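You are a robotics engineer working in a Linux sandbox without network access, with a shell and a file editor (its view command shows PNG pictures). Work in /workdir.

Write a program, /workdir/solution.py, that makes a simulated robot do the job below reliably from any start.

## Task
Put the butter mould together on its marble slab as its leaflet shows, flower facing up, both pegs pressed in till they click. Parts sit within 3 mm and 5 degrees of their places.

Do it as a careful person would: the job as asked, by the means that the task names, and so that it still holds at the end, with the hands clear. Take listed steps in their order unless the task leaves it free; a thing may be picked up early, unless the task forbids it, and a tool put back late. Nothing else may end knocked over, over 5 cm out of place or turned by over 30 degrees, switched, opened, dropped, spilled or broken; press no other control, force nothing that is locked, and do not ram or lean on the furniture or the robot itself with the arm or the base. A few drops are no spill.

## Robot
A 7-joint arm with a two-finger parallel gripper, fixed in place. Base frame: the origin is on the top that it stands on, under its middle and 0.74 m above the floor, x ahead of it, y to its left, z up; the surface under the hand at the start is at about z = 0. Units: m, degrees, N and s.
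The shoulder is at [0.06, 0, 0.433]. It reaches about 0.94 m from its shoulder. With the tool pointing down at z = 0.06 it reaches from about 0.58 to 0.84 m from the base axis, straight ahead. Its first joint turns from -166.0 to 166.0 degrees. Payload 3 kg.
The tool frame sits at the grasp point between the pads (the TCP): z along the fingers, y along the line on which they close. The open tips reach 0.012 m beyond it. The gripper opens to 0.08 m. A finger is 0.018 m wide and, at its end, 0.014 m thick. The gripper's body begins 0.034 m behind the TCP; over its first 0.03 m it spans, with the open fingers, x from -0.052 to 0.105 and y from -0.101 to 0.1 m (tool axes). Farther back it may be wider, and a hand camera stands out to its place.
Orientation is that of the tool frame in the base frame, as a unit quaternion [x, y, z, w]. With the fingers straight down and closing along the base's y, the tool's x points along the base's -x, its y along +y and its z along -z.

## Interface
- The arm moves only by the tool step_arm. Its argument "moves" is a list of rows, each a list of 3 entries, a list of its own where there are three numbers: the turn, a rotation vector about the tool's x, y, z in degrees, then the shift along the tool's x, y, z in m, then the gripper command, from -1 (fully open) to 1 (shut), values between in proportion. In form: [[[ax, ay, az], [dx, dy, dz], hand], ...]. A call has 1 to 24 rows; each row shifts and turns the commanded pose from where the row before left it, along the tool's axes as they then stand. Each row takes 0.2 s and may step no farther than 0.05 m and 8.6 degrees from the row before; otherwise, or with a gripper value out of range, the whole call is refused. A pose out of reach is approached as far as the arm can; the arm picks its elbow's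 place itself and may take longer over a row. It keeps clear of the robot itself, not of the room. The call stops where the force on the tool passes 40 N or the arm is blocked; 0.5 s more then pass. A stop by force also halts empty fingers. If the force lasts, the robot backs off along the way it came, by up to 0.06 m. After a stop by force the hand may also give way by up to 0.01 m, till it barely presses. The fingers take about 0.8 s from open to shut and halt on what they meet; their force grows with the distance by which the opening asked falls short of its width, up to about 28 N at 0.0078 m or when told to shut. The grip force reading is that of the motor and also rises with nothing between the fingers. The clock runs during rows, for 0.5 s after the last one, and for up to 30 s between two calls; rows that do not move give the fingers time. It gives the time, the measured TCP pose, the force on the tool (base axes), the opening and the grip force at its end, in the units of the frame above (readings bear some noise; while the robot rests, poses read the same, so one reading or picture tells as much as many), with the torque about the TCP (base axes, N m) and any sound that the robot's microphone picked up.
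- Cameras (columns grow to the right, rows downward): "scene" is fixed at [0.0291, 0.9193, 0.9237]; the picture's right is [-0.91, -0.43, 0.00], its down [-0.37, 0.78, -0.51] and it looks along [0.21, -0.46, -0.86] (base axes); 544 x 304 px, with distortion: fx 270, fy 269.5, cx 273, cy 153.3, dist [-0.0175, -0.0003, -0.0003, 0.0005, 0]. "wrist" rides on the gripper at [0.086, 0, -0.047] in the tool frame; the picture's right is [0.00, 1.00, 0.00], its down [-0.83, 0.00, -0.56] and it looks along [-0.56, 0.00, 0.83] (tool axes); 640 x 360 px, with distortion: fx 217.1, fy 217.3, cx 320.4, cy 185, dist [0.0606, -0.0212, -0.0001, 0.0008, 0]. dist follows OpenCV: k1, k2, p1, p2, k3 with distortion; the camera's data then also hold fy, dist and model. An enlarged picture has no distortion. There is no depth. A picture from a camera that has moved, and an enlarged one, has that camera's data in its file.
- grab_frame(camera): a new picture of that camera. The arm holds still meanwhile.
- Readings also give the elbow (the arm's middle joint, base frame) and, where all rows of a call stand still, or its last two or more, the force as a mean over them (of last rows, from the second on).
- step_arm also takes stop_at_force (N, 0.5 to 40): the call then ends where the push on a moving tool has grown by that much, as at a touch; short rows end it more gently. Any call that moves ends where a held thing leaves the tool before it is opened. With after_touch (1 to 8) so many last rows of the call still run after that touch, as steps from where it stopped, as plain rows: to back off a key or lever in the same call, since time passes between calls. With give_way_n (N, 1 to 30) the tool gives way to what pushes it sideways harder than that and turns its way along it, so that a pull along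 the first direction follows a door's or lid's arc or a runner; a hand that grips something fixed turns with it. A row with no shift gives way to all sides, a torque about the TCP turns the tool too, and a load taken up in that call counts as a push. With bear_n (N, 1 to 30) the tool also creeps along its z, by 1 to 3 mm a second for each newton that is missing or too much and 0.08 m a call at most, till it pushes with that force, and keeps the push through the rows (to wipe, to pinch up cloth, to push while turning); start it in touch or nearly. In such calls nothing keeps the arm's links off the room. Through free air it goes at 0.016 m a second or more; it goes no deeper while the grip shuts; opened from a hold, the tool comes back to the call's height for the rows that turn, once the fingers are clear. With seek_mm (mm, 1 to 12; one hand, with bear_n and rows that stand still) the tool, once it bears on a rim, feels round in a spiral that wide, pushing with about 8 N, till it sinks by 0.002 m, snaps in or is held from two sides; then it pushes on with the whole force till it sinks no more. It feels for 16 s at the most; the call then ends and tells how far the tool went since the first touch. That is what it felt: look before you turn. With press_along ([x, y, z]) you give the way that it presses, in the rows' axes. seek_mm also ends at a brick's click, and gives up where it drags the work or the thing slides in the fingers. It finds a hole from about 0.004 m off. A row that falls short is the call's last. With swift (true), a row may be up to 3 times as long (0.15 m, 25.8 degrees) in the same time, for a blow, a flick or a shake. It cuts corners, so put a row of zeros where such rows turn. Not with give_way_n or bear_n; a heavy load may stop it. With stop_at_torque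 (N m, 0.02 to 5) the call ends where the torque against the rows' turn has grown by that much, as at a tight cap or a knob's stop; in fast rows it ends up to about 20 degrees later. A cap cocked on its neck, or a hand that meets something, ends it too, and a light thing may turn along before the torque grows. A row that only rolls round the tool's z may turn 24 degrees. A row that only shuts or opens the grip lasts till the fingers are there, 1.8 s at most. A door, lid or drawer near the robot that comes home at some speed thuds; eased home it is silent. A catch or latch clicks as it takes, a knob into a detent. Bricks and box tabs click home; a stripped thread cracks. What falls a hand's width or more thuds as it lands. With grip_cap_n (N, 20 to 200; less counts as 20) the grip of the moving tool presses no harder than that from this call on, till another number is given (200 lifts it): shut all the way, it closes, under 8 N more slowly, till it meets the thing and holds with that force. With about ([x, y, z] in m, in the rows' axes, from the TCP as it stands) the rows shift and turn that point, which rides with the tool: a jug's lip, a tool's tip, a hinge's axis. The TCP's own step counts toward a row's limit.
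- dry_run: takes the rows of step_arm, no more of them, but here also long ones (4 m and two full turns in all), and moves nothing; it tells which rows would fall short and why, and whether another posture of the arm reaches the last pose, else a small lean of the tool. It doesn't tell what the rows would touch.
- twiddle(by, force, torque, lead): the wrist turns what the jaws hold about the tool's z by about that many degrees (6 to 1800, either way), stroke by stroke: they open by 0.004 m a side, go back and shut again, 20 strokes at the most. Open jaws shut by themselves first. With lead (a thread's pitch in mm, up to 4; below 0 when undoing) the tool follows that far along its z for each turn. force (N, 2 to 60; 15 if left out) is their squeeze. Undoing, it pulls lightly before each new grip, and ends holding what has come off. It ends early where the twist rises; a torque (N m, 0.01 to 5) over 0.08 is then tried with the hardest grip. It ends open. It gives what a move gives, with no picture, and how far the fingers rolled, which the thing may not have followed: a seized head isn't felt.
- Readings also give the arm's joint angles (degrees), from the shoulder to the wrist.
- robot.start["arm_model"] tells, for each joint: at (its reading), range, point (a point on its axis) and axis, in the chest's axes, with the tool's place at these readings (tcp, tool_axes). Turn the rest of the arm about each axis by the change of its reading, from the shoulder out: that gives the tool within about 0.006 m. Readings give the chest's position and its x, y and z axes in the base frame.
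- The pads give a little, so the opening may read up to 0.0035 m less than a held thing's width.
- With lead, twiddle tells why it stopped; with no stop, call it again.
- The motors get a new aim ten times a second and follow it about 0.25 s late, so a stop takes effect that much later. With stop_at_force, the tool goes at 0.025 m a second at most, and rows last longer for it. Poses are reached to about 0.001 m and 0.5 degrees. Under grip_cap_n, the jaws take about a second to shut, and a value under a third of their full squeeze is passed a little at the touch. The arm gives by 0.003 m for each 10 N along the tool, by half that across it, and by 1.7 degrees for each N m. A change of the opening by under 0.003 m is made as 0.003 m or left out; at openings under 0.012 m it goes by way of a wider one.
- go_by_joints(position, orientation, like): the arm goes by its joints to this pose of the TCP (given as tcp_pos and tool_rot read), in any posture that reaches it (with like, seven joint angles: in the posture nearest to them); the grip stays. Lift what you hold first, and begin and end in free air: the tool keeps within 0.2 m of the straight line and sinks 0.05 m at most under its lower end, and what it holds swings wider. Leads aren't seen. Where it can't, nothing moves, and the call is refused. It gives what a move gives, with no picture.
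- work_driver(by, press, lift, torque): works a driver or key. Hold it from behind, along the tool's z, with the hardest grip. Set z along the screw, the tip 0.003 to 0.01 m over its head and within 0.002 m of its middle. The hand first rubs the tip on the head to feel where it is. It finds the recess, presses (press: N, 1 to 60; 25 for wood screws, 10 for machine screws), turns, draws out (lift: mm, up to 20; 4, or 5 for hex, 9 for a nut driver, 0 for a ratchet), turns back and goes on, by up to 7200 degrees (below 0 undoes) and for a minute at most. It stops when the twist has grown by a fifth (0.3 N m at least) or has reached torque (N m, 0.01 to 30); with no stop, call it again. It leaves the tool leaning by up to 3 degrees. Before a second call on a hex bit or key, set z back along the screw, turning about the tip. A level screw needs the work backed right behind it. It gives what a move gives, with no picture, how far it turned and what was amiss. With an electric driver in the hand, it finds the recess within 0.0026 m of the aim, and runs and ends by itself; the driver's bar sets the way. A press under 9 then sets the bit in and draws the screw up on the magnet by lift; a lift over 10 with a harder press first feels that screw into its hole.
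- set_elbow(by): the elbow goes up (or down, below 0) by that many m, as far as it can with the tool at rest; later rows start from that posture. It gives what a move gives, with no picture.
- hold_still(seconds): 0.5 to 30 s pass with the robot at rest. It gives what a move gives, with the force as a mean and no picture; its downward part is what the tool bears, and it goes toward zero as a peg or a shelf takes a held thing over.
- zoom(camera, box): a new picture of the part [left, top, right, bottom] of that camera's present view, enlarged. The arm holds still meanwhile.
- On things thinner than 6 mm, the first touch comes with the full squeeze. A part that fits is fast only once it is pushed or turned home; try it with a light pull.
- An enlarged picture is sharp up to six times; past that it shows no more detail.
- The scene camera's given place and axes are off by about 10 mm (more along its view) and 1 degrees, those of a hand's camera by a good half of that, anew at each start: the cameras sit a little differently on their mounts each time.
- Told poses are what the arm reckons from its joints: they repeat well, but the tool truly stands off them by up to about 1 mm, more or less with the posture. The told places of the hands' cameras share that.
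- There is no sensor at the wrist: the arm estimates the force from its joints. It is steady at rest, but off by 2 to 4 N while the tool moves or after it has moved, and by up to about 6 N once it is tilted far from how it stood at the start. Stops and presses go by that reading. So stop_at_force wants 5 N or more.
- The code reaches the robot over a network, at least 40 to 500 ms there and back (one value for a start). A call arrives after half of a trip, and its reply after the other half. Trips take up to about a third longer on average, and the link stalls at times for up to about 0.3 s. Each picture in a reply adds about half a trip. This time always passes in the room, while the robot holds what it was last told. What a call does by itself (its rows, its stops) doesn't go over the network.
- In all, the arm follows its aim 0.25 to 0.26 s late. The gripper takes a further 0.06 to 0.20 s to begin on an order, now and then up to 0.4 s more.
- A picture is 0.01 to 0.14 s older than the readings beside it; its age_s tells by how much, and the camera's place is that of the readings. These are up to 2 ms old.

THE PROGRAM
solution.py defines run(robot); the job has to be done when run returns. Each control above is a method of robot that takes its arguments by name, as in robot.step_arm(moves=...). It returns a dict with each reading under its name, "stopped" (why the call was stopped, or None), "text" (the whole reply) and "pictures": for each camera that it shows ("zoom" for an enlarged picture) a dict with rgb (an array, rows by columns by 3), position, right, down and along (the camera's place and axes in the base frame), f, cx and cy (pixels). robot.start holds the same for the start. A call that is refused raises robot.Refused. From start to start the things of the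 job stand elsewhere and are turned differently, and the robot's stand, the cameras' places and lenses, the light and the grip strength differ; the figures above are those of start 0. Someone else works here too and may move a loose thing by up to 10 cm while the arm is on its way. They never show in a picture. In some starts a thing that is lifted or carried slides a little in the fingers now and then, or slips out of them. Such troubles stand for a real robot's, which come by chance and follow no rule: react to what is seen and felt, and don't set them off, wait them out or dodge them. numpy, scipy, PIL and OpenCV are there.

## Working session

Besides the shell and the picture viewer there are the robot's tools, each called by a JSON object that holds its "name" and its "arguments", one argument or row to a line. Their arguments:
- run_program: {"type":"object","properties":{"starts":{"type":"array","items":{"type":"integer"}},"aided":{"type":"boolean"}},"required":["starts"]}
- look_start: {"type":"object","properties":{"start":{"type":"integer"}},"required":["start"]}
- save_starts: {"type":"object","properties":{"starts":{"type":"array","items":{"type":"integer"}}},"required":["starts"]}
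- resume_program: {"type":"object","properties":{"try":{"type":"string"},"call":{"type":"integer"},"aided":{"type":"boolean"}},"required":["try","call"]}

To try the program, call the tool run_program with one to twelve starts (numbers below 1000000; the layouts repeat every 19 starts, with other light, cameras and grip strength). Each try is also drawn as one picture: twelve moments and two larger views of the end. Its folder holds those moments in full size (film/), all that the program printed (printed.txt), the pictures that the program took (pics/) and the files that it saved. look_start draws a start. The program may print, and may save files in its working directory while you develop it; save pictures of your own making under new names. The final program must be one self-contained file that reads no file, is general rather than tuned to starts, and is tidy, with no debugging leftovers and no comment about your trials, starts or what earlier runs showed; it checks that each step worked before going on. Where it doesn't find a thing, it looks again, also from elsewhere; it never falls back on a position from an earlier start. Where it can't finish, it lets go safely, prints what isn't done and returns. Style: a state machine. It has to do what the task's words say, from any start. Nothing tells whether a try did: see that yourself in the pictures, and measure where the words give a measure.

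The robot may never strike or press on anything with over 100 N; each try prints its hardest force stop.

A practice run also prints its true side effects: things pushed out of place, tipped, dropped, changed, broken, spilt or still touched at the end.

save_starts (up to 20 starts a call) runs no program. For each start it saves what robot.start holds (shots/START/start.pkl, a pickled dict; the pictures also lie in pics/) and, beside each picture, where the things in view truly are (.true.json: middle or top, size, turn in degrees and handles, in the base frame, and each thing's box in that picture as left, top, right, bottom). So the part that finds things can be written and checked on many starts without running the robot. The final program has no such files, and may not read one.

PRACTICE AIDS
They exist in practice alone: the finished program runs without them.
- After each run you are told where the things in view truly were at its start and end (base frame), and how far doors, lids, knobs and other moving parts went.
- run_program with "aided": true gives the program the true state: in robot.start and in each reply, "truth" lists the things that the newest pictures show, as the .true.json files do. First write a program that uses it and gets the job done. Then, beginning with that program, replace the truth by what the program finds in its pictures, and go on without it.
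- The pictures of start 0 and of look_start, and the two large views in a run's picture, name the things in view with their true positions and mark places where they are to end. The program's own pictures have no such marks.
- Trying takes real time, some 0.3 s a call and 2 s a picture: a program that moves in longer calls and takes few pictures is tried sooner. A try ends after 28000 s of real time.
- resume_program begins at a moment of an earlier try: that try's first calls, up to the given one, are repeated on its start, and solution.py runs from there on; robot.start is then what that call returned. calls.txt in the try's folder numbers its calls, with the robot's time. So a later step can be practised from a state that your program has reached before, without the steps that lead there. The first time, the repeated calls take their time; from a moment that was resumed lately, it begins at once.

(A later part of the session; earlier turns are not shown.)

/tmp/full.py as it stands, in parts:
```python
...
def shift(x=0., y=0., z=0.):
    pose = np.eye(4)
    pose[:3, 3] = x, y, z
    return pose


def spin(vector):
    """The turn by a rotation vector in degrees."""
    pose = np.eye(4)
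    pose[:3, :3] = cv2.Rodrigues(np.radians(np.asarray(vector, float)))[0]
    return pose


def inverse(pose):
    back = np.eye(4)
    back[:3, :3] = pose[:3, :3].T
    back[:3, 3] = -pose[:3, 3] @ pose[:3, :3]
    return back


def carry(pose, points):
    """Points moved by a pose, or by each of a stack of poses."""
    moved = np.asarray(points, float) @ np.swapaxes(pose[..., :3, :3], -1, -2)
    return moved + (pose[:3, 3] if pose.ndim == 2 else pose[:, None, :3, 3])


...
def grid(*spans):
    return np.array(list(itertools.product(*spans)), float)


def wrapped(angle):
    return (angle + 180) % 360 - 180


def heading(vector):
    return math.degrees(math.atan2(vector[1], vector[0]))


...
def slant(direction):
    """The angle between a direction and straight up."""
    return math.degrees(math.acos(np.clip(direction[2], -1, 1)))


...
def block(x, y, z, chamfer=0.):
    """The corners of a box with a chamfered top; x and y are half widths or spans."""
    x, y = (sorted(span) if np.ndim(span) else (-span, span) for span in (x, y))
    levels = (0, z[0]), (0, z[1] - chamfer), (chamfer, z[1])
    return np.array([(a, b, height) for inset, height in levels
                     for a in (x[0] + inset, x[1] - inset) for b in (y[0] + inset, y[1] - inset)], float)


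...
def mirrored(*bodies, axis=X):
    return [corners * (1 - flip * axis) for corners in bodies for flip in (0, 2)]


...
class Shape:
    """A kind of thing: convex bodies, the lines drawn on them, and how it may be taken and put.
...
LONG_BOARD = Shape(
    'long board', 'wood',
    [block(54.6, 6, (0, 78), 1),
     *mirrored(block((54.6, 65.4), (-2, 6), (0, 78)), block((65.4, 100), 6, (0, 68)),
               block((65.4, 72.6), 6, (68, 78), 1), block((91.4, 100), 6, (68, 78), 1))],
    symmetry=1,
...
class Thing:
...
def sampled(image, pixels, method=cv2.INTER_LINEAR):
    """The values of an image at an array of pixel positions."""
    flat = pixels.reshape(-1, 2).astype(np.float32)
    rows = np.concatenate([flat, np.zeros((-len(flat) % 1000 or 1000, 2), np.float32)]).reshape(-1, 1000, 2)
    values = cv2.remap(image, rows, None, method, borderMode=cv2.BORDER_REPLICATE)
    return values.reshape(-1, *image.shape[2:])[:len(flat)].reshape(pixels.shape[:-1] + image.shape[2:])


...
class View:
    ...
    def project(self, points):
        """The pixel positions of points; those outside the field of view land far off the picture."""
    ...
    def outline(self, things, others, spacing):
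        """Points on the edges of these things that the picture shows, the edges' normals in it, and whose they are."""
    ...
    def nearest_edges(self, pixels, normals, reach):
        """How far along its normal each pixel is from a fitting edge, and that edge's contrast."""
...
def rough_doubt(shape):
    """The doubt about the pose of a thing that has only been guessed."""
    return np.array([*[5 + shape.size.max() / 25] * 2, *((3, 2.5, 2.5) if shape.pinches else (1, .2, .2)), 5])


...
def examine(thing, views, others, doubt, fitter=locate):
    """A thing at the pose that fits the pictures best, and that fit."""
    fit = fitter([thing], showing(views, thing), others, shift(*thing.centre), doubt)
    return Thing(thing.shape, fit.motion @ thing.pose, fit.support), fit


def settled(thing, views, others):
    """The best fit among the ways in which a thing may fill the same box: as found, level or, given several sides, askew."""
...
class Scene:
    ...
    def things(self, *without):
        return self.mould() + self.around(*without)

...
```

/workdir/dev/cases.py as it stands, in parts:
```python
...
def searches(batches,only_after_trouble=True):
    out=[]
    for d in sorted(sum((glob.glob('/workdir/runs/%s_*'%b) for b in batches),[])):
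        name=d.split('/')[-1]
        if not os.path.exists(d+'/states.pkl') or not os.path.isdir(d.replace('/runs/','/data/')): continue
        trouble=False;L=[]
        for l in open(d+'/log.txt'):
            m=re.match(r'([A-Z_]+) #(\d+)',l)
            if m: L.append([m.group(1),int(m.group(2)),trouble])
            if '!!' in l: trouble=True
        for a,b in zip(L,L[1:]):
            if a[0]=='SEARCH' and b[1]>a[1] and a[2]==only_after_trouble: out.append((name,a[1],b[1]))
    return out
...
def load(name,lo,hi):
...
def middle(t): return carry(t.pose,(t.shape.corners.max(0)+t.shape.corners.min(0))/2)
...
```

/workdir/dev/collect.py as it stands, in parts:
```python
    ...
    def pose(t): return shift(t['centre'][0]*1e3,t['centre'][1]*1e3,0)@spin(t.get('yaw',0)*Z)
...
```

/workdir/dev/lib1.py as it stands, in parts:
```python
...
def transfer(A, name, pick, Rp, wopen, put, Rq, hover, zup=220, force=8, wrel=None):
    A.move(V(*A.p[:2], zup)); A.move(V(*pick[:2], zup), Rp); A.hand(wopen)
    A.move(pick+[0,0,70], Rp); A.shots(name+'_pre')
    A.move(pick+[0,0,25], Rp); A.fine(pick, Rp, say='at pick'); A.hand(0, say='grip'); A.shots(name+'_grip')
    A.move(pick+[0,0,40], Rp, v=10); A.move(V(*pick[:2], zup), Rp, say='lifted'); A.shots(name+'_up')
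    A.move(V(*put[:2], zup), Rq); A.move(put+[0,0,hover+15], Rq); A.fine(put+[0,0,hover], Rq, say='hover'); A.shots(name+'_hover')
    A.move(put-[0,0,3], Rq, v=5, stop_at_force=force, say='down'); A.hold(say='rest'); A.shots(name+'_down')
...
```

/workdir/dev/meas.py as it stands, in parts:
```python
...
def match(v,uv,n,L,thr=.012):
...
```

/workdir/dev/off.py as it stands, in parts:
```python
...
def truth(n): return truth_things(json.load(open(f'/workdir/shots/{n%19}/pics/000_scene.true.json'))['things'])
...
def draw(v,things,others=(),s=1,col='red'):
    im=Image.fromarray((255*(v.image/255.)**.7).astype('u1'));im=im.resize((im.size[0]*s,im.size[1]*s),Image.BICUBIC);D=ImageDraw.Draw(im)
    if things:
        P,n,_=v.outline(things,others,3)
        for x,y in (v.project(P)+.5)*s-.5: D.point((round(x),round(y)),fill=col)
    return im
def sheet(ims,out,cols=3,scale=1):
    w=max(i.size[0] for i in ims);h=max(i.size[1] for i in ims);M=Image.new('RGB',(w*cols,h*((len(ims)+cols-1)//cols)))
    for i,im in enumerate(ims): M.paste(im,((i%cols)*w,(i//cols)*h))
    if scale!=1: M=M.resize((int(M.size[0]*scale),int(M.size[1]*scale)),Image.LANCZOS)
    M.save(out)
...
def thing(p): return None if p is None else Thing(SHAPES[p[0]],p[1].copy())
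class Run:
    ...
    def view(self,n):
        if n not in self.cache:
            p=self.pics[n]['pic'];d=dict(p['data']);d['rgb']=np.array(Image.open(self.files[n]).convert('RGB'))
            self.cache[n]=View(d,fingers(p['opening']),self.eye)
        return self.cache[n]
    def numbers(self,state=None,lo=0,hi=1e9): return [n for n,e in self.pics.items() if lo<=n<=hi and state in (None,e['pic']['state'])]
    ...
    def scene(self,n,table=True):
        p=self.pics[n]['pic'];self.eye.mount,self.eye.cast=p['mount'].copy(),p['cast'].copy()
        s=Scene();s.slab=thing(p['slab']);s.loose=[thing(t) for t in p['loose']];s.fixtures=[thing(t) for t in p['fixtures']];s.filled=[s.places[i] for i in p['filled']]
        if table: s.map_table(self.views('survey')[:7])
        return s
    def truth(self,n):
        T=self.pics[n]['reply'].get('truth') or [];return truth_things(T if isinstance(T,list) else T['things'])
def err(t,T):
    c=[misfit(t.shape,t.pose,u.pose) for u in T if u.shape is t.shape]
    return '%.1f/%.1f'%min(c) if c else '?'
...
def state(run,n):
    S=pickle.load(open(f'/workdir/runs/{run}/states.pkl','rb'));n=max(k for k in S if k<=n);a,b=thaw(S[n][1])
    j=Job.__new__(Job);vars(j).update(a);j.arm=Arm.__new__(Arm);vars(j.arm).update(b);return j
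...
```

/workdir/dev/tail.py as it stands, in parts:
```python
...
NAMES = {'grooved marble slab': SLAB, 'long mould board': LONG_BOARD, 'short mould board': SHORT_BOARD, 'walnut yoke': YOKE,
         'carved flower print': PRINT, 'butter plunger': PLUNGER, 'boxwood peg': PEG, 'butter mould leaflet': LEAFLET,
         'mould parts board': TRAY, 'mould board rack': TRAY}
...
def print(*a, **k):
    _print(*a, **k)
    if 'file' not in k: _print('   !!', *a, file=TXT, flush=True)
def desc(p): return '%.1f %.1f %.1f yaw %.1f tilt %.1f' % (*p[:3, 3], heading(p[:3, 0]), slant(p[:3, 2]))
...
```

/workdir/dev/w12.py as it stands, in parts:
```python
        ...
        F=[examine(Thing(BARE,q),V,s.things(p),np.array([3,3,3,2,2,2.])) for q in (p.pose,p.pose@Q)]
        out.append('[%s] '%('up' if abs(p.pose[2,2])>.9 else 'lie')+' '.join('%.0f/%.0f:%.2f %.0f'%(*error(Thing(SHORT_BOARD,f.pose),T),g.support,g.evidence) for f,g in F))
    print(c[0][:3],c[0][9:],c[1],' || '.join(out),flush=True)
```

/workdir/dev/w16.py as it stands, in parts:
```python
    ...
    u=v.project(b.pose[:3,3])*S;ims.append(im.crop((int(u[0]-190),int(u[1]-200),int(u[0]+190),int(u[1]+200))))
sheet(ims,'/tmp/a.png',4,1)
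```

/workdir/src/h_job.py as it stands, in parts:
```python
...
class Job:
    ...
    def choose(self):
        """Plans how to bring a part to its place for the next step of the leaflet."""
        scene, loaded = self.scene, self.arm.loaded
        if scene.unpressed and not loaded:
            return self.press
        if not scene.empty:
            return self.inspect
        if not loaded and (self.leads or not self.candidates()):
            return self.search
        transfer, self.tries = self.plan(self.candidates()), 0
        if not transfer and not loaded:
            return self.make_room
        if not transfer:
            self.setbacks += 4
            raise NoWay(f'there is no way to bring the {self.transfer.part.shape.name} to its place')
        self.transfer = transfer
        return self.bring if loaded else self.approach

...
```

```bash
cd /workdir/dev; export OMP_NUM_THREADS=1; cat > w18.py <<'E'
from cases import *
ims=[]
for a in sys.argv[1:]:
    n,k=a.split(':');name=n.replace('_','_start');k=int(k)
    R=Run(name);j=state(name,k);R.eye.mount,R.eye.cast=j.eye.mount,j.eye.cast;s=j.scene
    n=R.numbers('approach',k)[0];V=[R.view(n)];part=j.transfer.part
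    f,fit=examine(part,V,s.things(part),np.array([4,4,1,1,1,3]));g=settled(f,V,s.things(part))
    mid=shift(z=part.shape.size[2]/2)
    for ax in (0*X,X,Y,Z):
        t,ft=examine(Thing(part.shape,f.pose@mid@spin(180*ax)@inverse(mid)),V,s.things(part),rough_doubt(part.shape),refine);print(a,ax,'%.2f %.0f'%(ft.support,ft.evidence),desc(t.pose),err(t,R.truth(n)))
    ims+=[draw(V[0],[],[],1),draw(V[0],[f],s.things(part),1),draw(V[0],[g],s.things(part),1)]
sheet(ims,'/tmp/a.png',3)
E
python w18.py 035_100:98 035_78:94 035_96:384 035_86:129; grep -n "long board" ../runs/035_start100/log.txt | head -30 | cut -c1-170
```

```text
035_100:98 [0. 0. 0.] 0.63 52 298.4 441.3 7.3 yaw 90.0 tilt 0.4 0.9/0.4
035_100:98 [1. 0. 0.] 0.88 67 298.3 442.6 85.2 yaw 90.0 tilt 177.9 1.3/178.1
035_100:98 [0. 1. 0.] 0.93 68 298.3 441.7 84.3 yaw -90.0 tilt 179.9 0.5/180.0
035_100:98 [0. 0. 1.] 0.60 44 298.5 441.3 7.2 yaw -90.0 tilt 0.4 1.2/180.0
035_78:94 [0. 0. 0.] 0.69 70 296.4 753.1 7.6 yaw -94.7 tilt 0.1 0.5/179.7
035_78:94 [1. 0. 0.] 0.93 70 296.5 753.2 84.8 yaw -94.7 tilt 179.9 0.8/179.9
035_78:94 [0. 1. 0.] 0.85 61 296.5 753.2 84.9 yaw 85.2 tilt 179.2 1.0/179.2
035_78:94 [0. 0. 1.] 0.75 89 296.4 753.1 7.7 yaw 85.3 tilt 0.1 0.7/0.3
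035_96:384 [0. 0. 0.] 0.75 101 320.3 -390.2 0.0 yaw -11.3 tilt 0.1 1.3/0.3
035_96:384 [1. 0. 0.] 0.85 70 320.4 -390.1 77.2 yaw -11.3 tilt 179.9 1.8/179.9
035_96:384 [0. 1. 0.] 0.90 74 320.4 -390.1 77.2 yaw 168.7 tilt 179.9 1.6/180.0
035_96:384 [0. 0. 1.] 0.75 102 320.3 -390.0 0.0 yaw 168.7 tilt 0.0 1.5/179.7
035_86:129 [0. 0. 0.] 0.73 99 271.9 277.7 99.4 yaw 82.7 tilt 89.8 61.5/120.2
035_86:129 [1. 0. 0.] 0.81 60 327.4 223.7 99.7 yaw 107.2 tilt 90.4 61.4/120.2
035_86:129 [0. 1. 0.] 0.77 56 327.4 223.7 99.6 yaw -74.3 tilt 90.4 61.2/120.3
035_86:129 [0. 0. 1.] 0.78 109 271.6 277.3 99.4 yaw -97.3 tilt 89.8 61.4/119.8
21:      long board 358.0 441.2 7.7 yaw -90.0 tilt 0.3 [err [ 0.1 -0.7 -0.3] -0 truetilt 0]
22:      long board 298.2 441.1 7.8 yaw 90.0 tilt 0.3 [err [ 0.2 -0.6 -0.2] -0 truetilt 0]
52:   plan long board cost 0.7 hold [ 0.  0. 66.] tilt 0 w 12 drop 0.0 seat q [ 56.  39.  -0. 126.   0.  16. -34.] [ 34.  26.  -1. 163.  -1.  -9. -58.]
54:      long board 358.7 441.5 7.3 yaw -90.0 tilt 0.5 [err [ 0.8 -0.2 -0.7] -0 truetilt 0]
68:   check long board [ 0.  -0.2  0. ] 0.3 0.65 60 61 
71:   plan long board cost 1.3 hold [ 0.  0. 66.] tilt 20 w 12 drop 0.0 seat q [ 66.  40.  -2. 119. -12.  41. -16.] [ 58.  23. -16. 162. -46.  13.  -4.]
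73:   !! approach: the long board is not where it was
76:      long board 298.5 441.2 8.4 yaw -90.0 tilt 0.7 [err [ 0.  -0.9  0.4] 180 truetilt 0]
86:   plan long board cost 2.7 hold [ 0.  0. 66.] tilt 20 w 12 drop 0.0 seat q [  45.   41.    7.  138.  -30.  -16. -190.] [ 58.  23. -16. 162. -46.  13.  -4.]
89:   !! approach: the long board is not where it was
92:      long board 297.7 441.1 7.9 yaw 90.0 tilt 0.2 [err [-0.5 -0.8 -0.1] -0 truetilt 0]
102:   plan long board cost 2.0 hold [30.  0. 66.] tilt 20 w 12 drop 0.0 seat q [ 67.  42.  -2. 113. -10.  44. -16.] [ 60.  23. -13. 159. -37.  15.  -8.]
104:   !! approach: the long board is not where it was
107:      long board 298.7 441.0 8.3 yaw 90.0 tilt 0.8 [err [ 0.2 -0.9  0.3] 0 truetilt 0]
117:   plan long board cost 2.4 hold [15.  0. 66.] tilt 10 w 12 drop 0.0 seat q [ 55.  38.   7. 134.   9.  -1. -38.] [  81.   27.  -23.  157.  124.   19. -156.]
119:      long board 298.9 442.1 7.6 yaw 90.0 tilt 0.3 [err [ 0.8  0.3 -0.4] 0 truetilt 0]
134:   check long board [-0.3  0.1  0.5] 0.2 0.73 86 86 
135:   check long board [-0.2  0.7  0.8] 0.6 0.9 187 190 
153:   check long board [-0.7 -0.1  0.2] 0.2 0.79 158 78 
154:   check long board [0.5 0.6 0.1] 0.6 0.9 177 177 
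176:   check long board [-0.1  0.3  0. ] 0.3 0.86 197 197 
177:   check long board [-0.   0.3  0.5] 0.5 0.83 162 162 
197:   check long board [-0.1 -1.6  0.2] 1.0 0.78 104 103 
198:   check long board [0.  0.6 0. ] 0.2 0.91 130 130 
259:   check long board [ 0.5 -0.   0.3] 0.3 0.59 48 49 
260:   check long board [-1.1  0.4  0.7] 0.6 0.57 39 6 
```

View /tmp/a.png

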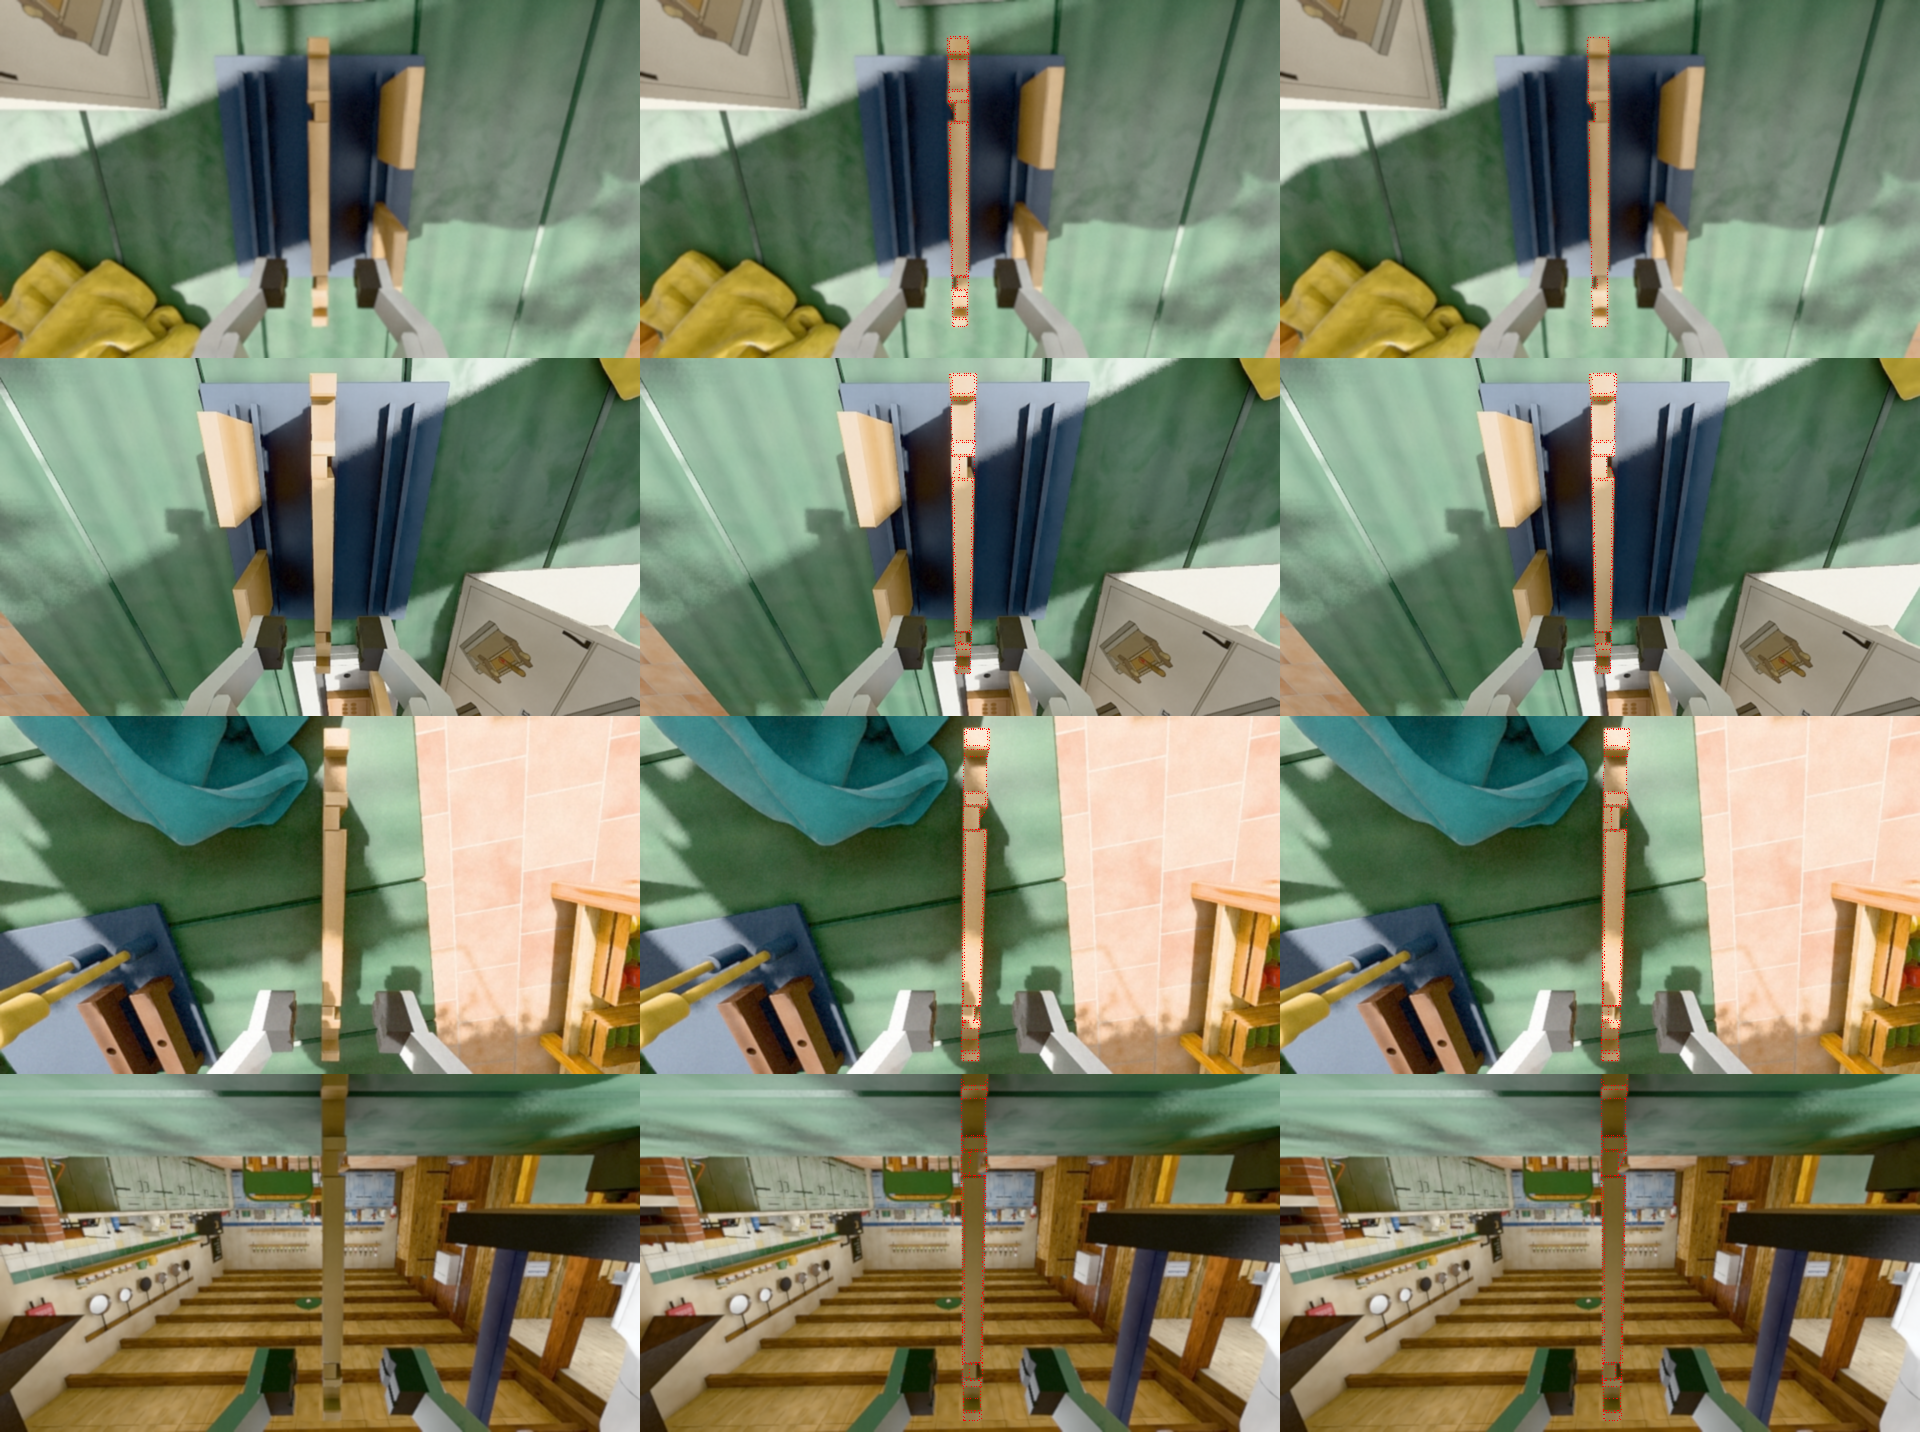

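```bash
cd /workdir/runs; grep -h "^      long board" 0{28,29,30,31,32,33,34,35}_*/log.txt | wc -l; grep "^      long board" 0{28,29,30,31,32,33,34,35}_*/log.txt -n | awk '{for(i=1;i<=NF;i++) if($i=="truetilt"){v=$(i-1); if(v<0)v=-v; if(v>90 && $(i+1)+0<20) print}}' | cut -c1-170; grep -n -B3 -A3 "not in its place" 035_start96/log.txt | cut -c1-200 | head -40
```

```text
269
028_start65/log.txt:76:      long board 341.1 646.5 8.0 yaw 87.3 tilt 0.5 [err [-0.6  0.5 -0. ] -180 truetilt 0]
035_start100/log.txt:76:      long board 298.5 441.2 8.4 yaw -90.0 tilt 0.7 [err [ 0.  -0.9  0.4] 180 truetilt 0]
035_start78/log.txt:22:      long board 296.6 752.8 7.6 yaw -94.8 tilt 0.2 [err [-0.5 -0.2 -0.4] -180 truetilt 0]
035_start91/log.txt:22:      long board 535.4 35.1 7.9 yaw 34.9 tilt 0.3 [err [-0.7 -0.7 -0.1] 180 truetilt 0]
035_start91/log.txt:44:      long board 535.4 35.1 7.9 yaw 34.9 tilt 0.3 [err [-0.7 -0.7 -0.1] 180 truetilt 0]
283-   check short board [ 0.4  0.2 -0. ] 0.6 0.74 74 71 
284-   check long board [-0.2  0.5 -0. ] 0.0 0.81 372 371 
285-   check long board [ 0.1 -0.3  0.4] 8.1 0.73 258 -10 ASTRAY
286:   !! inspect: a long board is not in its place
287-   (inspect took 4 s cpu)
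288-CHOOSE #340 t=734 real=2812
289-   plan long board cost 1.6 hold [ 0.  0. 66.] tilt 8 w 12 drop 0.0 rest 319.9 -390.1 0.0 yaw -11.3 tilt 0.0 q [ 20.  24.  12. 167.  20.  -3.  98.] [-56.  35.  -0. 137.   1.   7. -46.]grep: 029_*/log.txt: No such file or directory
grep: 030_*/log.txt: No such file or directory
grep: 031_*/log.txt: No such file or directory
grep: 029_*/log.txt: No such file or directory
grep: 030_*/log.txt: No such file or directory
grep: 031_*/log.txt: No such file or directory
```

```bash
cd /workdir/runs; sed -n 18,75p 035_start91/log.txt | cut -c1-200; sed -n 240,300p 035_start96/log.txt | cut -c1-200; sed -n 70,95p 028_start65/log.txt | cut -c1-200
```

```text
   (search took 20 s cpu)
SEARCH #35 t=80 real=351
      flower print 131.1 -236.2 7.9 yaw 44.8 tilt 0.7 [err [-0.9 -1.3 -0.1] -0 truetilt 0]
      long board 501.1 84.3 7.8 yaw 34.9 tilt 0.3 [err [-1.  -0.5 -0.2] -0 truetilt 0]
      long board 535.4 35.1 7.9 yaw 34.9 tilt 0.3 [err [-0.7 -0.7 -0.1] 180 truetilt 0]
      short board 421.6 101.9 7.9 yaw 34.9 tilt 0.4 [err [-0.4 -0.9 -0.1] -0 truetilt 0]
      short board 511.6 165.1 8.0 yaw 34.8 tilt 0.2 [err [-0.4 -1.   0. ] -0 truetilt 0]
      yoke 76.9 -318.8 8.1 yaw 134.9 tilt 0.7 [err [-1.1 -0.9  0.1] -0 truetilt 0]
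      yoke 41.5 -354.0 7.9 yaw 134.9 tilt 0.5 [err [-0.6 -0.1 -0.1] -0 truetilt 0]
      peg 104.4 -417.6 8.7 yaw 171.1 tilt 0.4 [err [-1.2 -0.6  1.2] 0 truetilt 0]
      peg 139.2 -381.4 8.3 yaw 137.1 tilt 0.9 [err [-1.2  0.   0.8] 0 truetilt 0]
      plunger 238.5 -278.6 7.4 yaw 163.4 tilt 0.2 [err [-1.6 -0.8 -0.6] 0 truetilt 0]
   (search took 27 s cpu)
CHOOSE #42 t=113 real=555
   plan flower print cost 3.2 hold [-15.    0.   17.5] tilt 10 w 54 drop 2 seat q [-90.  40.   0. 163. -24. -17.  68.] [-37.  34.   7. 160.  12.  -4.   4.]
APPROACH #42 t=113 real=557
      flower print 130.8 -236.6 8.1 yaw 44.9 tilt 0.4 [err [-1.2 -1.6  0.1] -0 truetilt 0]
GRIP #47 t=149 real=637
   width 53.4 q [-92.  40.   2. 163. -20. -17.  64.]
BRING #50 t=155 real=652
   !! FORCED DROP flower print 130.9 -236.2 47.8 yaw 44.7 tilt 0.5
   !! bring: forced
CHOOSE #53 t=157 real=661
SEARCH #53 t=157 real=662
      flower print 130.8 -236.6 8.6 yaw 44.7 tilt 1.9 [err [-1.  -0.7  0.6] -0 truetilt 0]
      long board 501.1 84.3 7.8 yaw 34.9 tilt 0.3 [err [-1.  -0.5 -0.2] -0 truetilt 0]
      long board 535.4 35.1 7.9 yaw 34.9 tilt 0.3 [err [-0.7 -0.7 -0.1] 180 truetilt 0]
      short board 421.6 101.9 7.9 yaw 34.9 tilt 0.4 [err [-0.4 -0.9 -0.1] -0 truetilt 0]
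      short board 511.6 165.1 8.0 yaw 34.8 tilt 0.2 [err [-0.4 -1.   0. ] -0 truetilt 0]
      yoke 76.8 -318.5 7.8 yaw 134.8 tilt 1.0 [err [-1.3 -0.7 -0.2] -0 truetilt 0]
      yoke 41.4 -353.9 7.2 yaw 134.9 tilt 0.9 [err [-0.7 -0.  -0.8] -0 truetilt 0]
      peg 140.0 -383.7 6.4 yaw -117.9 tilt 0.4 [err [-0.9 -1.4 -1.1] 0 truetilt 0]
      peg 104.4 -417.6 8.7 yaw 171.1 tilt 0.4 [err [-1.2 -0.6  1.2] 0 truetilt 0]
      plunger 238.5 -278.7 7.7 yaw -16.6 tilt 0.2 [err [-1.7 -0.8 -0.3] 0 truetilt 0]
   (search took 19 s cpu)
CHOOSE #60 t=167 real=712
   plan flower print cost 3.1 hold [-15.    0.   17.5] tilt 10 w 54 drop 2 seat q [-90.  39.   2. 163. -17. -15.  64.] [-37.  34.   7. 160.  12.  -4.   4.]
APPROACH #60 t=167 real=712
      flower print 130.8 -237.1 8.2 yaw 44.7 tilt 0.4 [err [-1.2 -1.1  0.2] -0 truetilt 0]
GRIP #64 t=192 real=768
   width 53.4 q [-93.  40.   4. 163. -16. -17.  60.]
BRING #68 t=199 real=783
ALIGN #72 t=205 real=810
   #74 sup 0.90 0.86 d0.14 off [ 0.4  0.1 30.3] [-0.5  0.4  0. ] hold [-15.2   0.1  17.4] 10.5 slab 292.3 -132.3 0.1 yaw 133.1 tilt 0.0 [err [-1.  -1.   0.3] 0 truetilt 0] [err [-0.6 -1.3  0.1] 0 true
   #77 sup 0.90 0.89 d0.15 off [ 0.4  0.3 10.5] [0.  0.2 0.1] hold [-15.3   0.1  17.3] 10.5 slab 292.4 -132.5 -0.2 yaw 133.0 tilt 0.1 [err [-0.1 -1.4  0.3] 0 truetilt 0] [err [-0.6 -1.5 -0.2] 0 trueti
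INSERT #77 t=209 real=839
   ends [0.4 0.1 0.3] q [-36.  34.   6. 160.  10.  -4.   6.]
RELEASE #78 t=213 real=848
VERIFY #80 t=216 real=855
   check flower print [0.5 0.4 0.1] 0.3 0.92 237 235 
CHOOSE #81 t=216 real=858
   plan long board cost 1.4 hold [ 0.  0. 66.] tilt 10 w 12 drop 0.0 seat q [ 12.  33.  -1. 136. -10.  20. -14.] [-32.  23.   9. 165.  14.   1.  10.]
APPROACH #81 t=216 real=859
      long board 501.2 84.6 7.9 yaw 34.9 tilt 0.1 [err [-0.8 -0.3 -0.1] -0 truetilt 0]
GRIP #85 t=223 real=876
   width 11.8 q [ 12.  33.  -1. 136. -10.  20. -14.]
BRING #88 t=228 real=890
   !! FORCED DROP long board 511.2 134.1 68.4 yaw 31.4 tilt 6.3
CHOOSE #294 t=631 real=2389
SEARCH #294 t=631 real=2389
      short board 312.5 -428.8 70.5 yaw 77.9 tilt 177.1 [err [1.1 0.4 3.6] -0 truetilt 90]
      yoke 219.7 -163.4 7.7 yaw -0.2 tilt 0.5 [err [-0.3 -1.3 -0.3] -0 truetilt 0]
      yoke 218.4 -214.5 8.1 yaw 0.1 tilt 0.1 [err [-1.6 -2.5  0.1] 0 truetilt 0]
      peg 308.0 -214.8 7.8 yaw -134.8 tilt 0.4 [err [-1.8 -2.5  0.3] 0 truetilt 0]
      peg 309.9 -162.7 7.6 yaw 89.8 tilt 0.5 [err [-0.1 -1.1  0.1] 0 truetilt 0]
      plunger -20.1 470.5 -0.8 yaw -80.0 tilt 0.2 [err [ 0.1 -0.5 -0.8] -0 truetilt 0]
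   (search took 13 s cpu)
CHOOSE #300 t=641 real=2431
   plan short board cost 3.4 hold [10.  0. 12.] tilt 29 w 10 drop 0.0 seat q [-67.  43.   3. 116.  25.  46.  16.] [ 16.  22.   3. 166.  17.  22.  -2.]
APPROACH #300 t=641 real=2431
   !! approach: the short board is not where it was
CHOOSE #304 t=659 real=2472
SEARCH #304 t=659 real=2472
      short board 319.4 -397.6 31.5 yaw -16.7 tilt 90.0 [err [-0.8 -1.8 -0.5] 85 truetilt 90]
      yoke 219.7 -163.4 7.7 yaw -0.2 tilt 0.5 [err [-0.3 -1.3 -0.3] -0 truetilt 0]
      yoke 218.4 -214.5 8.1 yaw 0.1 tilt 0.1 [err [-1.6 -2.5  0.1] 0 truetilt 0]
      peg 308.0 -214.8 7.8 yaw -134.8 tilt 0.4 [err [-1.8 -2.5  0.3] 0 truetilt 0]
      peg 309.9 -162.7 7.6 yaw 89.8 tilt 0.5 [err [-0.1 -1.1  0.1] 0 truetilt 0]
      plunger -20.1 470.5 -0.8 yaw -80.0 tilt 0.2 [err [ 0.1 -0.5 -0.8] -0 truetilt 0]
   (search took 13 s cpu)
CHOOSE #311 t=670 real=2516
   plan short board cost 4.3 hold [ 0.  0. 64.] tilt 50 w 10 drop 0.0 seat q [-73.  62.   3.  86.  22.  78.  18.] [  15.   23.    1.  158.   13.   38. -180.]
APPROACH #311 t=670 real=2516
      short board 320.0 -396.5 32.8 yaw 92.8 tilt 90.1 [err [-0.3 -0.8  0.7] 15 truetilt 90]
GRIP #315 t=688 real=2568
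   width 9.9 q [-73.  61.   3.  87.  22.  78.  18.]
BRING #318 t=693 real=2584
ALIGN #324 t=703 real=2643
   #326 sup 0.95 0.64 d0.13 off [ 0.1  0.5 97.7] [ 0.3  0.1 -0.1] hold [ 0.3 -0.1 62.7] 39.9 slab 252.0 130.9 0.1 yaw 93.7 tilt 0.2 [err [ 0.1 -1.   2. ] 1 truetilt 180] [err [-1.  -2.   0.1] 1 trueti
   #329 sup 0.92 0.57 d0.14 off [-0.   0.5 76.8] [ 0.2 -0.1  0.1] hold [ 0.2 -0.1 62.7] 39.8 slab 252.3 130.9 0.0 yaw 93.4 tilt 0.1 [err [-0.  -1.1  1.9] 1 truetilt 180] [err [-0.7 -2.1  0. ] 0 trueti
INSERT #329 t=707 real=2681
   #331 step_arm stopped=stopped in row 2: the force on the tool changed by as much as was asked; the commanded pose now lies on the row's line, as far along as the tool got heard=None f=[1.0, 0.4, 0.
   ends [-0.3 -1.1  1.5] q [  14.   24.    2.  158.   12.   38. -180.]
RELEASE #331 t=716 real=2738
VERIFY #333 t=720 real=2756
   check short board [ 0.4 -0.   0.2] 0.4 0.79 16 16 
   check short board [ 0.1 -0.1  0.7] 0.2 0.32 1 1 
   check long board [-0.2  0.9  0.1] 0.9 0.85 130 130 
   check long board [-0.3 -0.6  0.9] 8.2 0.96 206 4 ASTRAY
INSPECT #334 t=720 real=2763
   check short board [ 0.2 -0.8  0. ] 0.6 0.69 72 73 
   check short board [ 0.4  0.2 -0. ] 0.6 0.74 74 71 
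   check long board [-0.2  0.5 -0. ] 0.0 0.81 372 371 
   check long board [ 0.1 -0.3  0.4] 8.1 0.73 258 -10 ASTRAY
   !! inspect: a long board is not in its place
   (inspect took 4 s cpu)
CHOOSE #340 t=734 real=2812
   plan long board cost 1.6 hold [ 0.  0. 66.] tilt 8 w 12 drop 0.0 rest 319.9 -390.1 0.0 yaw -11.3 tilt 0.0 q [ 20.  24.  12. 167.  20.  -3.  98.] [-56.  35.  -0. 137.   1.   7. -46.]
   (choose took 5 s cpu)
APPROACH #340 t=734 real=2817
      long board 286.3 134.1 16.7 yaw -86.7 tilt 8.1 [err [-0.2 -1.6  0.3] 0 truetilt 8]
GRIP #343 t=747 real=2842
   width 11.9 q [ 20.  24.  14. 166.  26.  -3.  93.]
BRING #346 t=753 real=2855
PUT_DOWN #351 t=762 real=2891
   #352 step_arm stopped=stopped in row 12: the force on the tool changed by as much as was asked; the commanded pose now lies on the row's line, as far along as the tool got heard=None f=[0.6, 0.4, 1
CHOOSE #354 t=768 real=2909
   plan short board cost 1.6 hold [ 0.  0. 64.] tilt 30 w 10 drop 0.0 rest 60.0 -350.0 0.0 yaw -90.0 tilt 0.0 q [ 15.  20.   3. 165.  14.  25.   0.] [-90.  33.   0. 139.  -0.  38.   0.]
APPROACH #354 t=768 real=2913
   width 12.0 q [  56.   60.   13.   82.  -18.   40. -191.]
BRING #96 t=219 real=901
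   #97 step_arm stopped=stopped in row 3: the held thing left the tool; the commanded pose is now the measured one heard=None f=[-0.4, 0.9, -2.2] tcp=[341.9 647.1 117.6] w=0.0 q=[  54.   54.   15.   8
   !! bring: the part slipped out of the fingers
CHOOSE #97 t=220 real=908
SEARCH #97 t=220 real=908
      long board 341.1 646.5 8.0 yaw 87.3 tilt 0.5 [err [-0.6  0.5 -0. ] -180 truetilt 0]
      short board 219.6 597.5 7.5 yaw 87.1 tilt 0.3 [err [-0.6 -0.5 -0.5] 0 truetilt 0]
      short board 224.8 707.6 7.7 yaw 87.1 tilt 0.1 [err [-0.2 -0.3 -0.3] 0 truetilt 0]
      yoke 279.1 80.1 7.4 yaw 0.0 tilt 0.0 [err [-0.9  0.1 -0.6] 0 truetilt 0]
      yoke 279.0 30.1 7.6 yaw -0.0 tilt 0.2 [err [-1.   0.1 -0.4] -0 truetilt 0]
      peg 370.2 81.6 7.6 yaw 0.5 tilt 1.0 [err [-0.4  0.8  0.1] 0 truetilt 0]
      peg 369.1 30.2 7.6 yaw 1.0 tilt 0.1 [err [-0.8  0.2  0.1] 0 truetilt 0]
      plunger 365.9 199.3 7.1 yaw 24.7 tilt 0.2 [err [-1.1  0.1 -0.9] -0 truetilt 0]
   (search took 14 s cpu)
CHOOSE #103 t=229 real=956
   plan long board cost 1.9 hold [ 0.  0. 66.] tilt 0 w 12 drop 0.0 seat q [ 67.  58.  -1.  83.   2.  39. -22.] [  31.   35.   17.  136.  -44.   14. -186.]
APPROACH #103 t=229 real=956
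   !! approach: the long board is not where it was
CHOOSE #106 t=246 real=1016
SEARCH #106 t=246 real=1016
      long board 341.7 646.3 8.1 yaw -92.7 tilt 0.2 [err [-0.4  0.3  0.1] 0 truetilt 0]
      short board 221.6 597.2 8.2 yaw 87.2 tilt 1.7 [err [ 0.6 -0.5  0.2] 0 truetilt 0]
      short board 224.9 707.5 7.9 yaw 87.2 tilt 0.1 [err [-0.1 -0.5 -0.1] 0 truetilt 0]
      yoke 279.1 80.1 7.4 yaw 0.0 tilt 0.0 [err [-0.9  0.1 -0.6] 0 truetilt 0]
      yoke 279.0 30.1 7.6 yaw -0.0 tilt 0.2 [err [-1.   0.1 -0.4] -0 truetilt 0]
```

```bash
cd /workdir/dev; export OMP_NUM_THREADS=1; ls ../data | tr '\n' ' '; cat > w19.py <<'E'
from cases import *
out=[]
for d in sorted(sum((glob.glob('/workdir/runs/%s_*'%b) for b in sys.argv[2:]),[]))[int(sys.argv[1])::2]:
    name=d.split('/')[-1]
    if not os.path.exists(d+'/states.pkl') or not os.path.isdir(d.replace('/runs/','/data/')): continue
    L=[(m.group(1),int(m.group(2))) for l in open(d+'/log.txt') if (m:=re.match(r'([A-Z_]+) #(\d+)',l))]
    R=Run(name)
    for (a,lo),(b,hi) in zip(L,L[1:]):
        if a not in('SEARCH','APPROACH') or hi==lo: continue
        try: j0,j=state(name,lo),state(name,hi)
        except Exception as e: continue
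        R.eye.mount,R.eye.cast=j.eye.mount,j.eye.cast
        ns=[n for n in R.numbers(a.lower(),lo+1,hi) if R.pics[n]['call']=='zoom']
        if not ns: continue
        if a=='APPROACH': parts=[j0.transfer.part] if j0.transfer and j0.transfer.part.shape is LONG_BOARD else [];sc=j0.scene
        else:
            sc=j.scene;parts=[p for p in sc.loose if p.shape is LONG_BOARD and not any(np.allclose(p.pose,q.pose) for q in j0.scene.loose)]
        for t in sc.loose+sc.fixtures+sc.places+[sc.slab]: vars(t).setdefault('slack',False)
        for p in parts:
            T=[]
            for n in ns:
                t=R.pics[n]['reply'].get('truth') or [];T+=t if isinstance(t,list) else t['things']
            T=[t for t in T if NAMES.get(t['name']) is LONG_BOARD and np.linalg.norm(np.array(t['centre'])*1e3-middle(p))<5 and (t.get('tilt') or 0)<12]
            if not T or slant(p.pose[:3,2])>12: continue
            pose=p.pose if abs(wrapped(heading(p.pose[:3,0])-T[0]['yaw']-180))<90 else p.pose@spin(180*Z)
            out.append((name,a,lo,ns,pose,pose is p.pose,[(t.shape.name,t.pose) for t in sc.things(p)],j.eye.mount,j.eye.cast))
pickle.dump(out,open('/tmp/boards%s.pkl'%sys.argv[1],'wb'));print(len(out),sum(not o[5] for o in out),sum(o[1]=='APPROACH' for o in out))
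E
python w19.py 0 024 025 026 028 032 033 034 035 & sleep 3; python w19.py 1 024 025 026 028 032 033 034 035; wait
```

```text
024_start0 024_start11 024_start13 024_start15 024_start16 024_start18 024_start2 024_start3 024_start4 024_start5 024_start8 024_start9 025_start1 025_start12 025_start13 025_start15 025_start17 025_start18 025_start20 025_start22 025_start26 025_start37 025_start5 025_start9 026_start15 026_start20 026_start26 026_start39 026_start41 026_start43 026_start45 026_start47 026_start50 026_start51 026_start53 026_start56 028_start39 028_start41 028_start57 028_start59 028_start61 028_start63 028_start65 028_start67 028_start68 028_start71 028_start73 028_start74 033_start76 033_start77 033_start78 033_start79 033_start80 033_start81 033_start83 033_start85 033_start86 033_start88 033_start89 033_start91 034_start76 034_start77 034_start78 034_start79 034_start80 034_start81 034_start83 034_start85 034_start86 034_start89 034_start91 035_start100 035_start102 035_start107 035_start110 035_start78 035_start81 035_start83 035_start86 035_start89 035_start91 035_start96 181 3 82
198 4 92
```

```bash
cd /workdir/dev; export OMP_NUM_THREADS=1; cat > w20.py <<'E'
from cases import *
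C=pickle.load(open('/tmp/boards%s.pkl'%sys.argv[1],'rb'));R=None;res=[]
PL=Shape('long board','wood',[block(54.6, 6, (0, 78)),
     *mirrored(block((54.6, 65.4), (-2, 6), (0, 78)), block((65.4, 100), 6, (0, 68)),
               block((65.4, 72.6), 6, (68, 78)), block((91.4, 100), 6, (68, 78)))],symmetry=1,pinches=LONG_BOARD.pinches)
def feats(shape,pose,V,others):
    out=[]
    for v in V:
        P,N,_=v.outline([Thing(shape,pose)],others,2)
        L=carry(inverse(pose),P);k=np.abs(np.abs(L[:,0])-60)<6.6
        if not k.any(): continue
        m,c=v.nearest_edges(v.project(P[k]),N[k],2)
        out.append(np.column_stack([m,c,L[k]]))
    return np.concatenate(out) if out else np.zeros((0,5))
def patches(pose,V,others):
    out=[]
    for v in V:
        row=[]
        for x in (-60,60):
            for y in (-4,4):
                a=sampled(v.image,v.project(carry(pose,grid(x+np.array([-3,0,3.]),[y],[78])))).mean(0)
                row.append(a)
            row.append(sampled(v.image,v.project(carry(pose,grid(x+np.array([-3,0,3.]),[0.5],[78])))).mean(0))
        out.append(row)
    return np.array(out)
for name,a,lo,ns,pose,right,others,mount,cast in C:
    if R is None or not R.dir.endswith(name): R=Run(name)
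    R.eye.mount,R.eye.cast=mount,cast
    V=[R.view(n) for n in ns];O=[thing(o) for o in others]
    row=[]
    for first in (0,180):
        t,fit=examine(Thing(LONG_BOARD,pose@spin(first*Z)),V,O,np.array([4,4,1,1,1,3]),refine)
        p=t.pose@spin(first*Z)
        row.append((fit.evidence,[feats(sh,p@spin(u*Z),V,O) for sh in (LONG_BOARD,PL) for u in (0,180)],patches(p,V,O)))
    res.append((name,a,lo,row));R.cache={}
pickle.dump(res,open('/tmp/bres%s.pkl'%sys.argv[1],'wb'))
E
python w20.py 0 & sleep 3; python w20.py 1; wait; cat > w21.py <<'E'
import pickle,numpy as np
R=sum((pickle.load(open('/tmp/bres%d.pkl'%k,'rb')) for k in (0,1)),[])
def ramp(v,l,h): return np.clip((v-l)/(h-l),0,1)
def rep(tag,f):
    for a in ('SEARCH','APPROACH'):
        d=np.array([f(r[3]) for r in R if r[1]==a]).ravel();print(tag,a,len(d),'wrong',(d<=0).sum(),'q',np.quantile(d,[0,.01,.03,.1,.5]).round(1))
rep('evid',lambda r:r[0][0]-r[1][0])
for k in (0,2):
  for c0,c1 in ((.012,.03),(.02,.08),(.03,.15)):
    for base in (.3,.45):
      def sc(F): return (ramp(F[:,1],c0,c1)*ramp(abs(F[:,0]),1.4,.7)-base).sum()
      rep('%d %.2f %.2f %.2f'%(k,c0,c1,base),lambda r:[sc(x[1][k])-sc(x[1][k+1]) for x in r])
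def pt(x):
    L=np.log(x[2]+6);d=lambda a,b:np.linalg.norm(L[:,a]-L[:,b],axis=1)
    return 10*(d(0,2)-d(1,2)+d(3,5)-d(4,5)).sum()
rep('patch',lambda r:[pt(x) for x in r])
E
python w21.py
```

```text
evid SEARCH 205 wrong 4 q [-12.1  -2.2   4.9  10.2  33. ]
evid APPROACH 174 wrong 5 q [-16.5  -6.5   2.    6.9  15. ]
0 0.01 0.03 0.30 SEARCH 410 wrong 46 q [-76.4 -46.1 -22.3  -4.1  84. ]
0 0.01 0.03 0.30 APPROACH 348 wrong 6 q [-19.9  -6.6   2.   16.1  30.4]
0 0.01 0.03 0.45 SEARCH 410 wrong 14 q [-39.2 -19.   -2.3  13.3  74.4]
0 0.01 0.03 0.45 APPROACH 348 wrong 3 q [-19.7   0.4   5.9  17.2  30.3]
0 0.02 0.08 0.30 SEARCH 410 wrong 10 q [-38.4 -11.4   0.8  32.3 103.3]
0 0.02 0.08 0.30 APPROACH 348 wrong 6 q [-23.3  -2.3  10.4  22.1  34.6]
0 0.02 0.08 0.45 SEARCH 410 wrong 1 q [-1.2 12.1 22.4 46.3 97.1]
0 0.02 0.08 0.45 APPROACH 348 wrong 3 q [-23.1   1.2  13.7  23.3  34.6]
0 0.03 0.15 0.30 SEARCH 410 wrong 0 q [  3.8  10.1  31.9  56.5 118.5]
0 0.03 0.15 0.30 APPROACH 348 wrong 5 q [-23.3  -0.5  11.2  22.7  35.1]
0 0.03 0.15 0.45 SEARCH 410 wrong 0 q [ 17.8  37.3  44.2  66.7 112.1]
0 0.03 0.15 0.45 APPROACH 348 wrong 3 q [-23.2   0.7  14.6  24.1  35.1]
2 0.01 0.03 0.30 SEARCH 410 wrong 42 q [-76.4 -58.1 -33.6  -1.4  80. ]
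2 0.01 0.03 0.30 APPROACH 348 wrong 23 q [-26.  -16.1  -9.6   7.4  20.1]
2 0.01 0.03 0.45 SEARCH 410 wrong 20 q [-37.8 -28.1  -6.9  13.   69.5]
2 0.01 0.03 0.45 APPROACH 348 wrong 18 q [-16.5  -7.6  -3.2   9.   20.1]
2 0.02 0.08 0.30 SEARCH 410 wrong 13 q [-38.4 -24.1  -1.1  33.   98.6]
2 0.02 0.08 0.30 APPROACH 348 wrong 15 q [-19.  -10.3  -2.4  13.6  24.3]
2 0.02 0.08 0.45 SEARCH 410 wrong 0 q [ 0.1  6.  20.5 44.4 93.9]
2 0.02 0.08 0.45 APPROACH 348 wrong 7 q [-14.9  -3.8   2.9  14.4  24.3]
2 0.03 0.15 0.30 SEARCH 410 wrong 0 q [  1.3   8.4  33.9  58.5 119.5]
2 0.03 0.15 0.30 APPROACH 348 wrong 13 q [-15.6  -8.3  -0.9  16.   26.4]
2 0.03 0.15 0.45 SEARCH 410 wrong 0 q [ 22.5  33.7  45.2  68.1 114.7]
2 0.03 0.15 0.45 APPROACH 348 wrong 5 q [-14.   -2.2   4.3  16.6  26.1]
patch SEARCH 410 wrong 0 q [ 0.  33.8 52.1 65.7 97.9]
patch APPROACH 348 wrong 3 q [-34.4   0.3  24.5  30.7  41.3]
```

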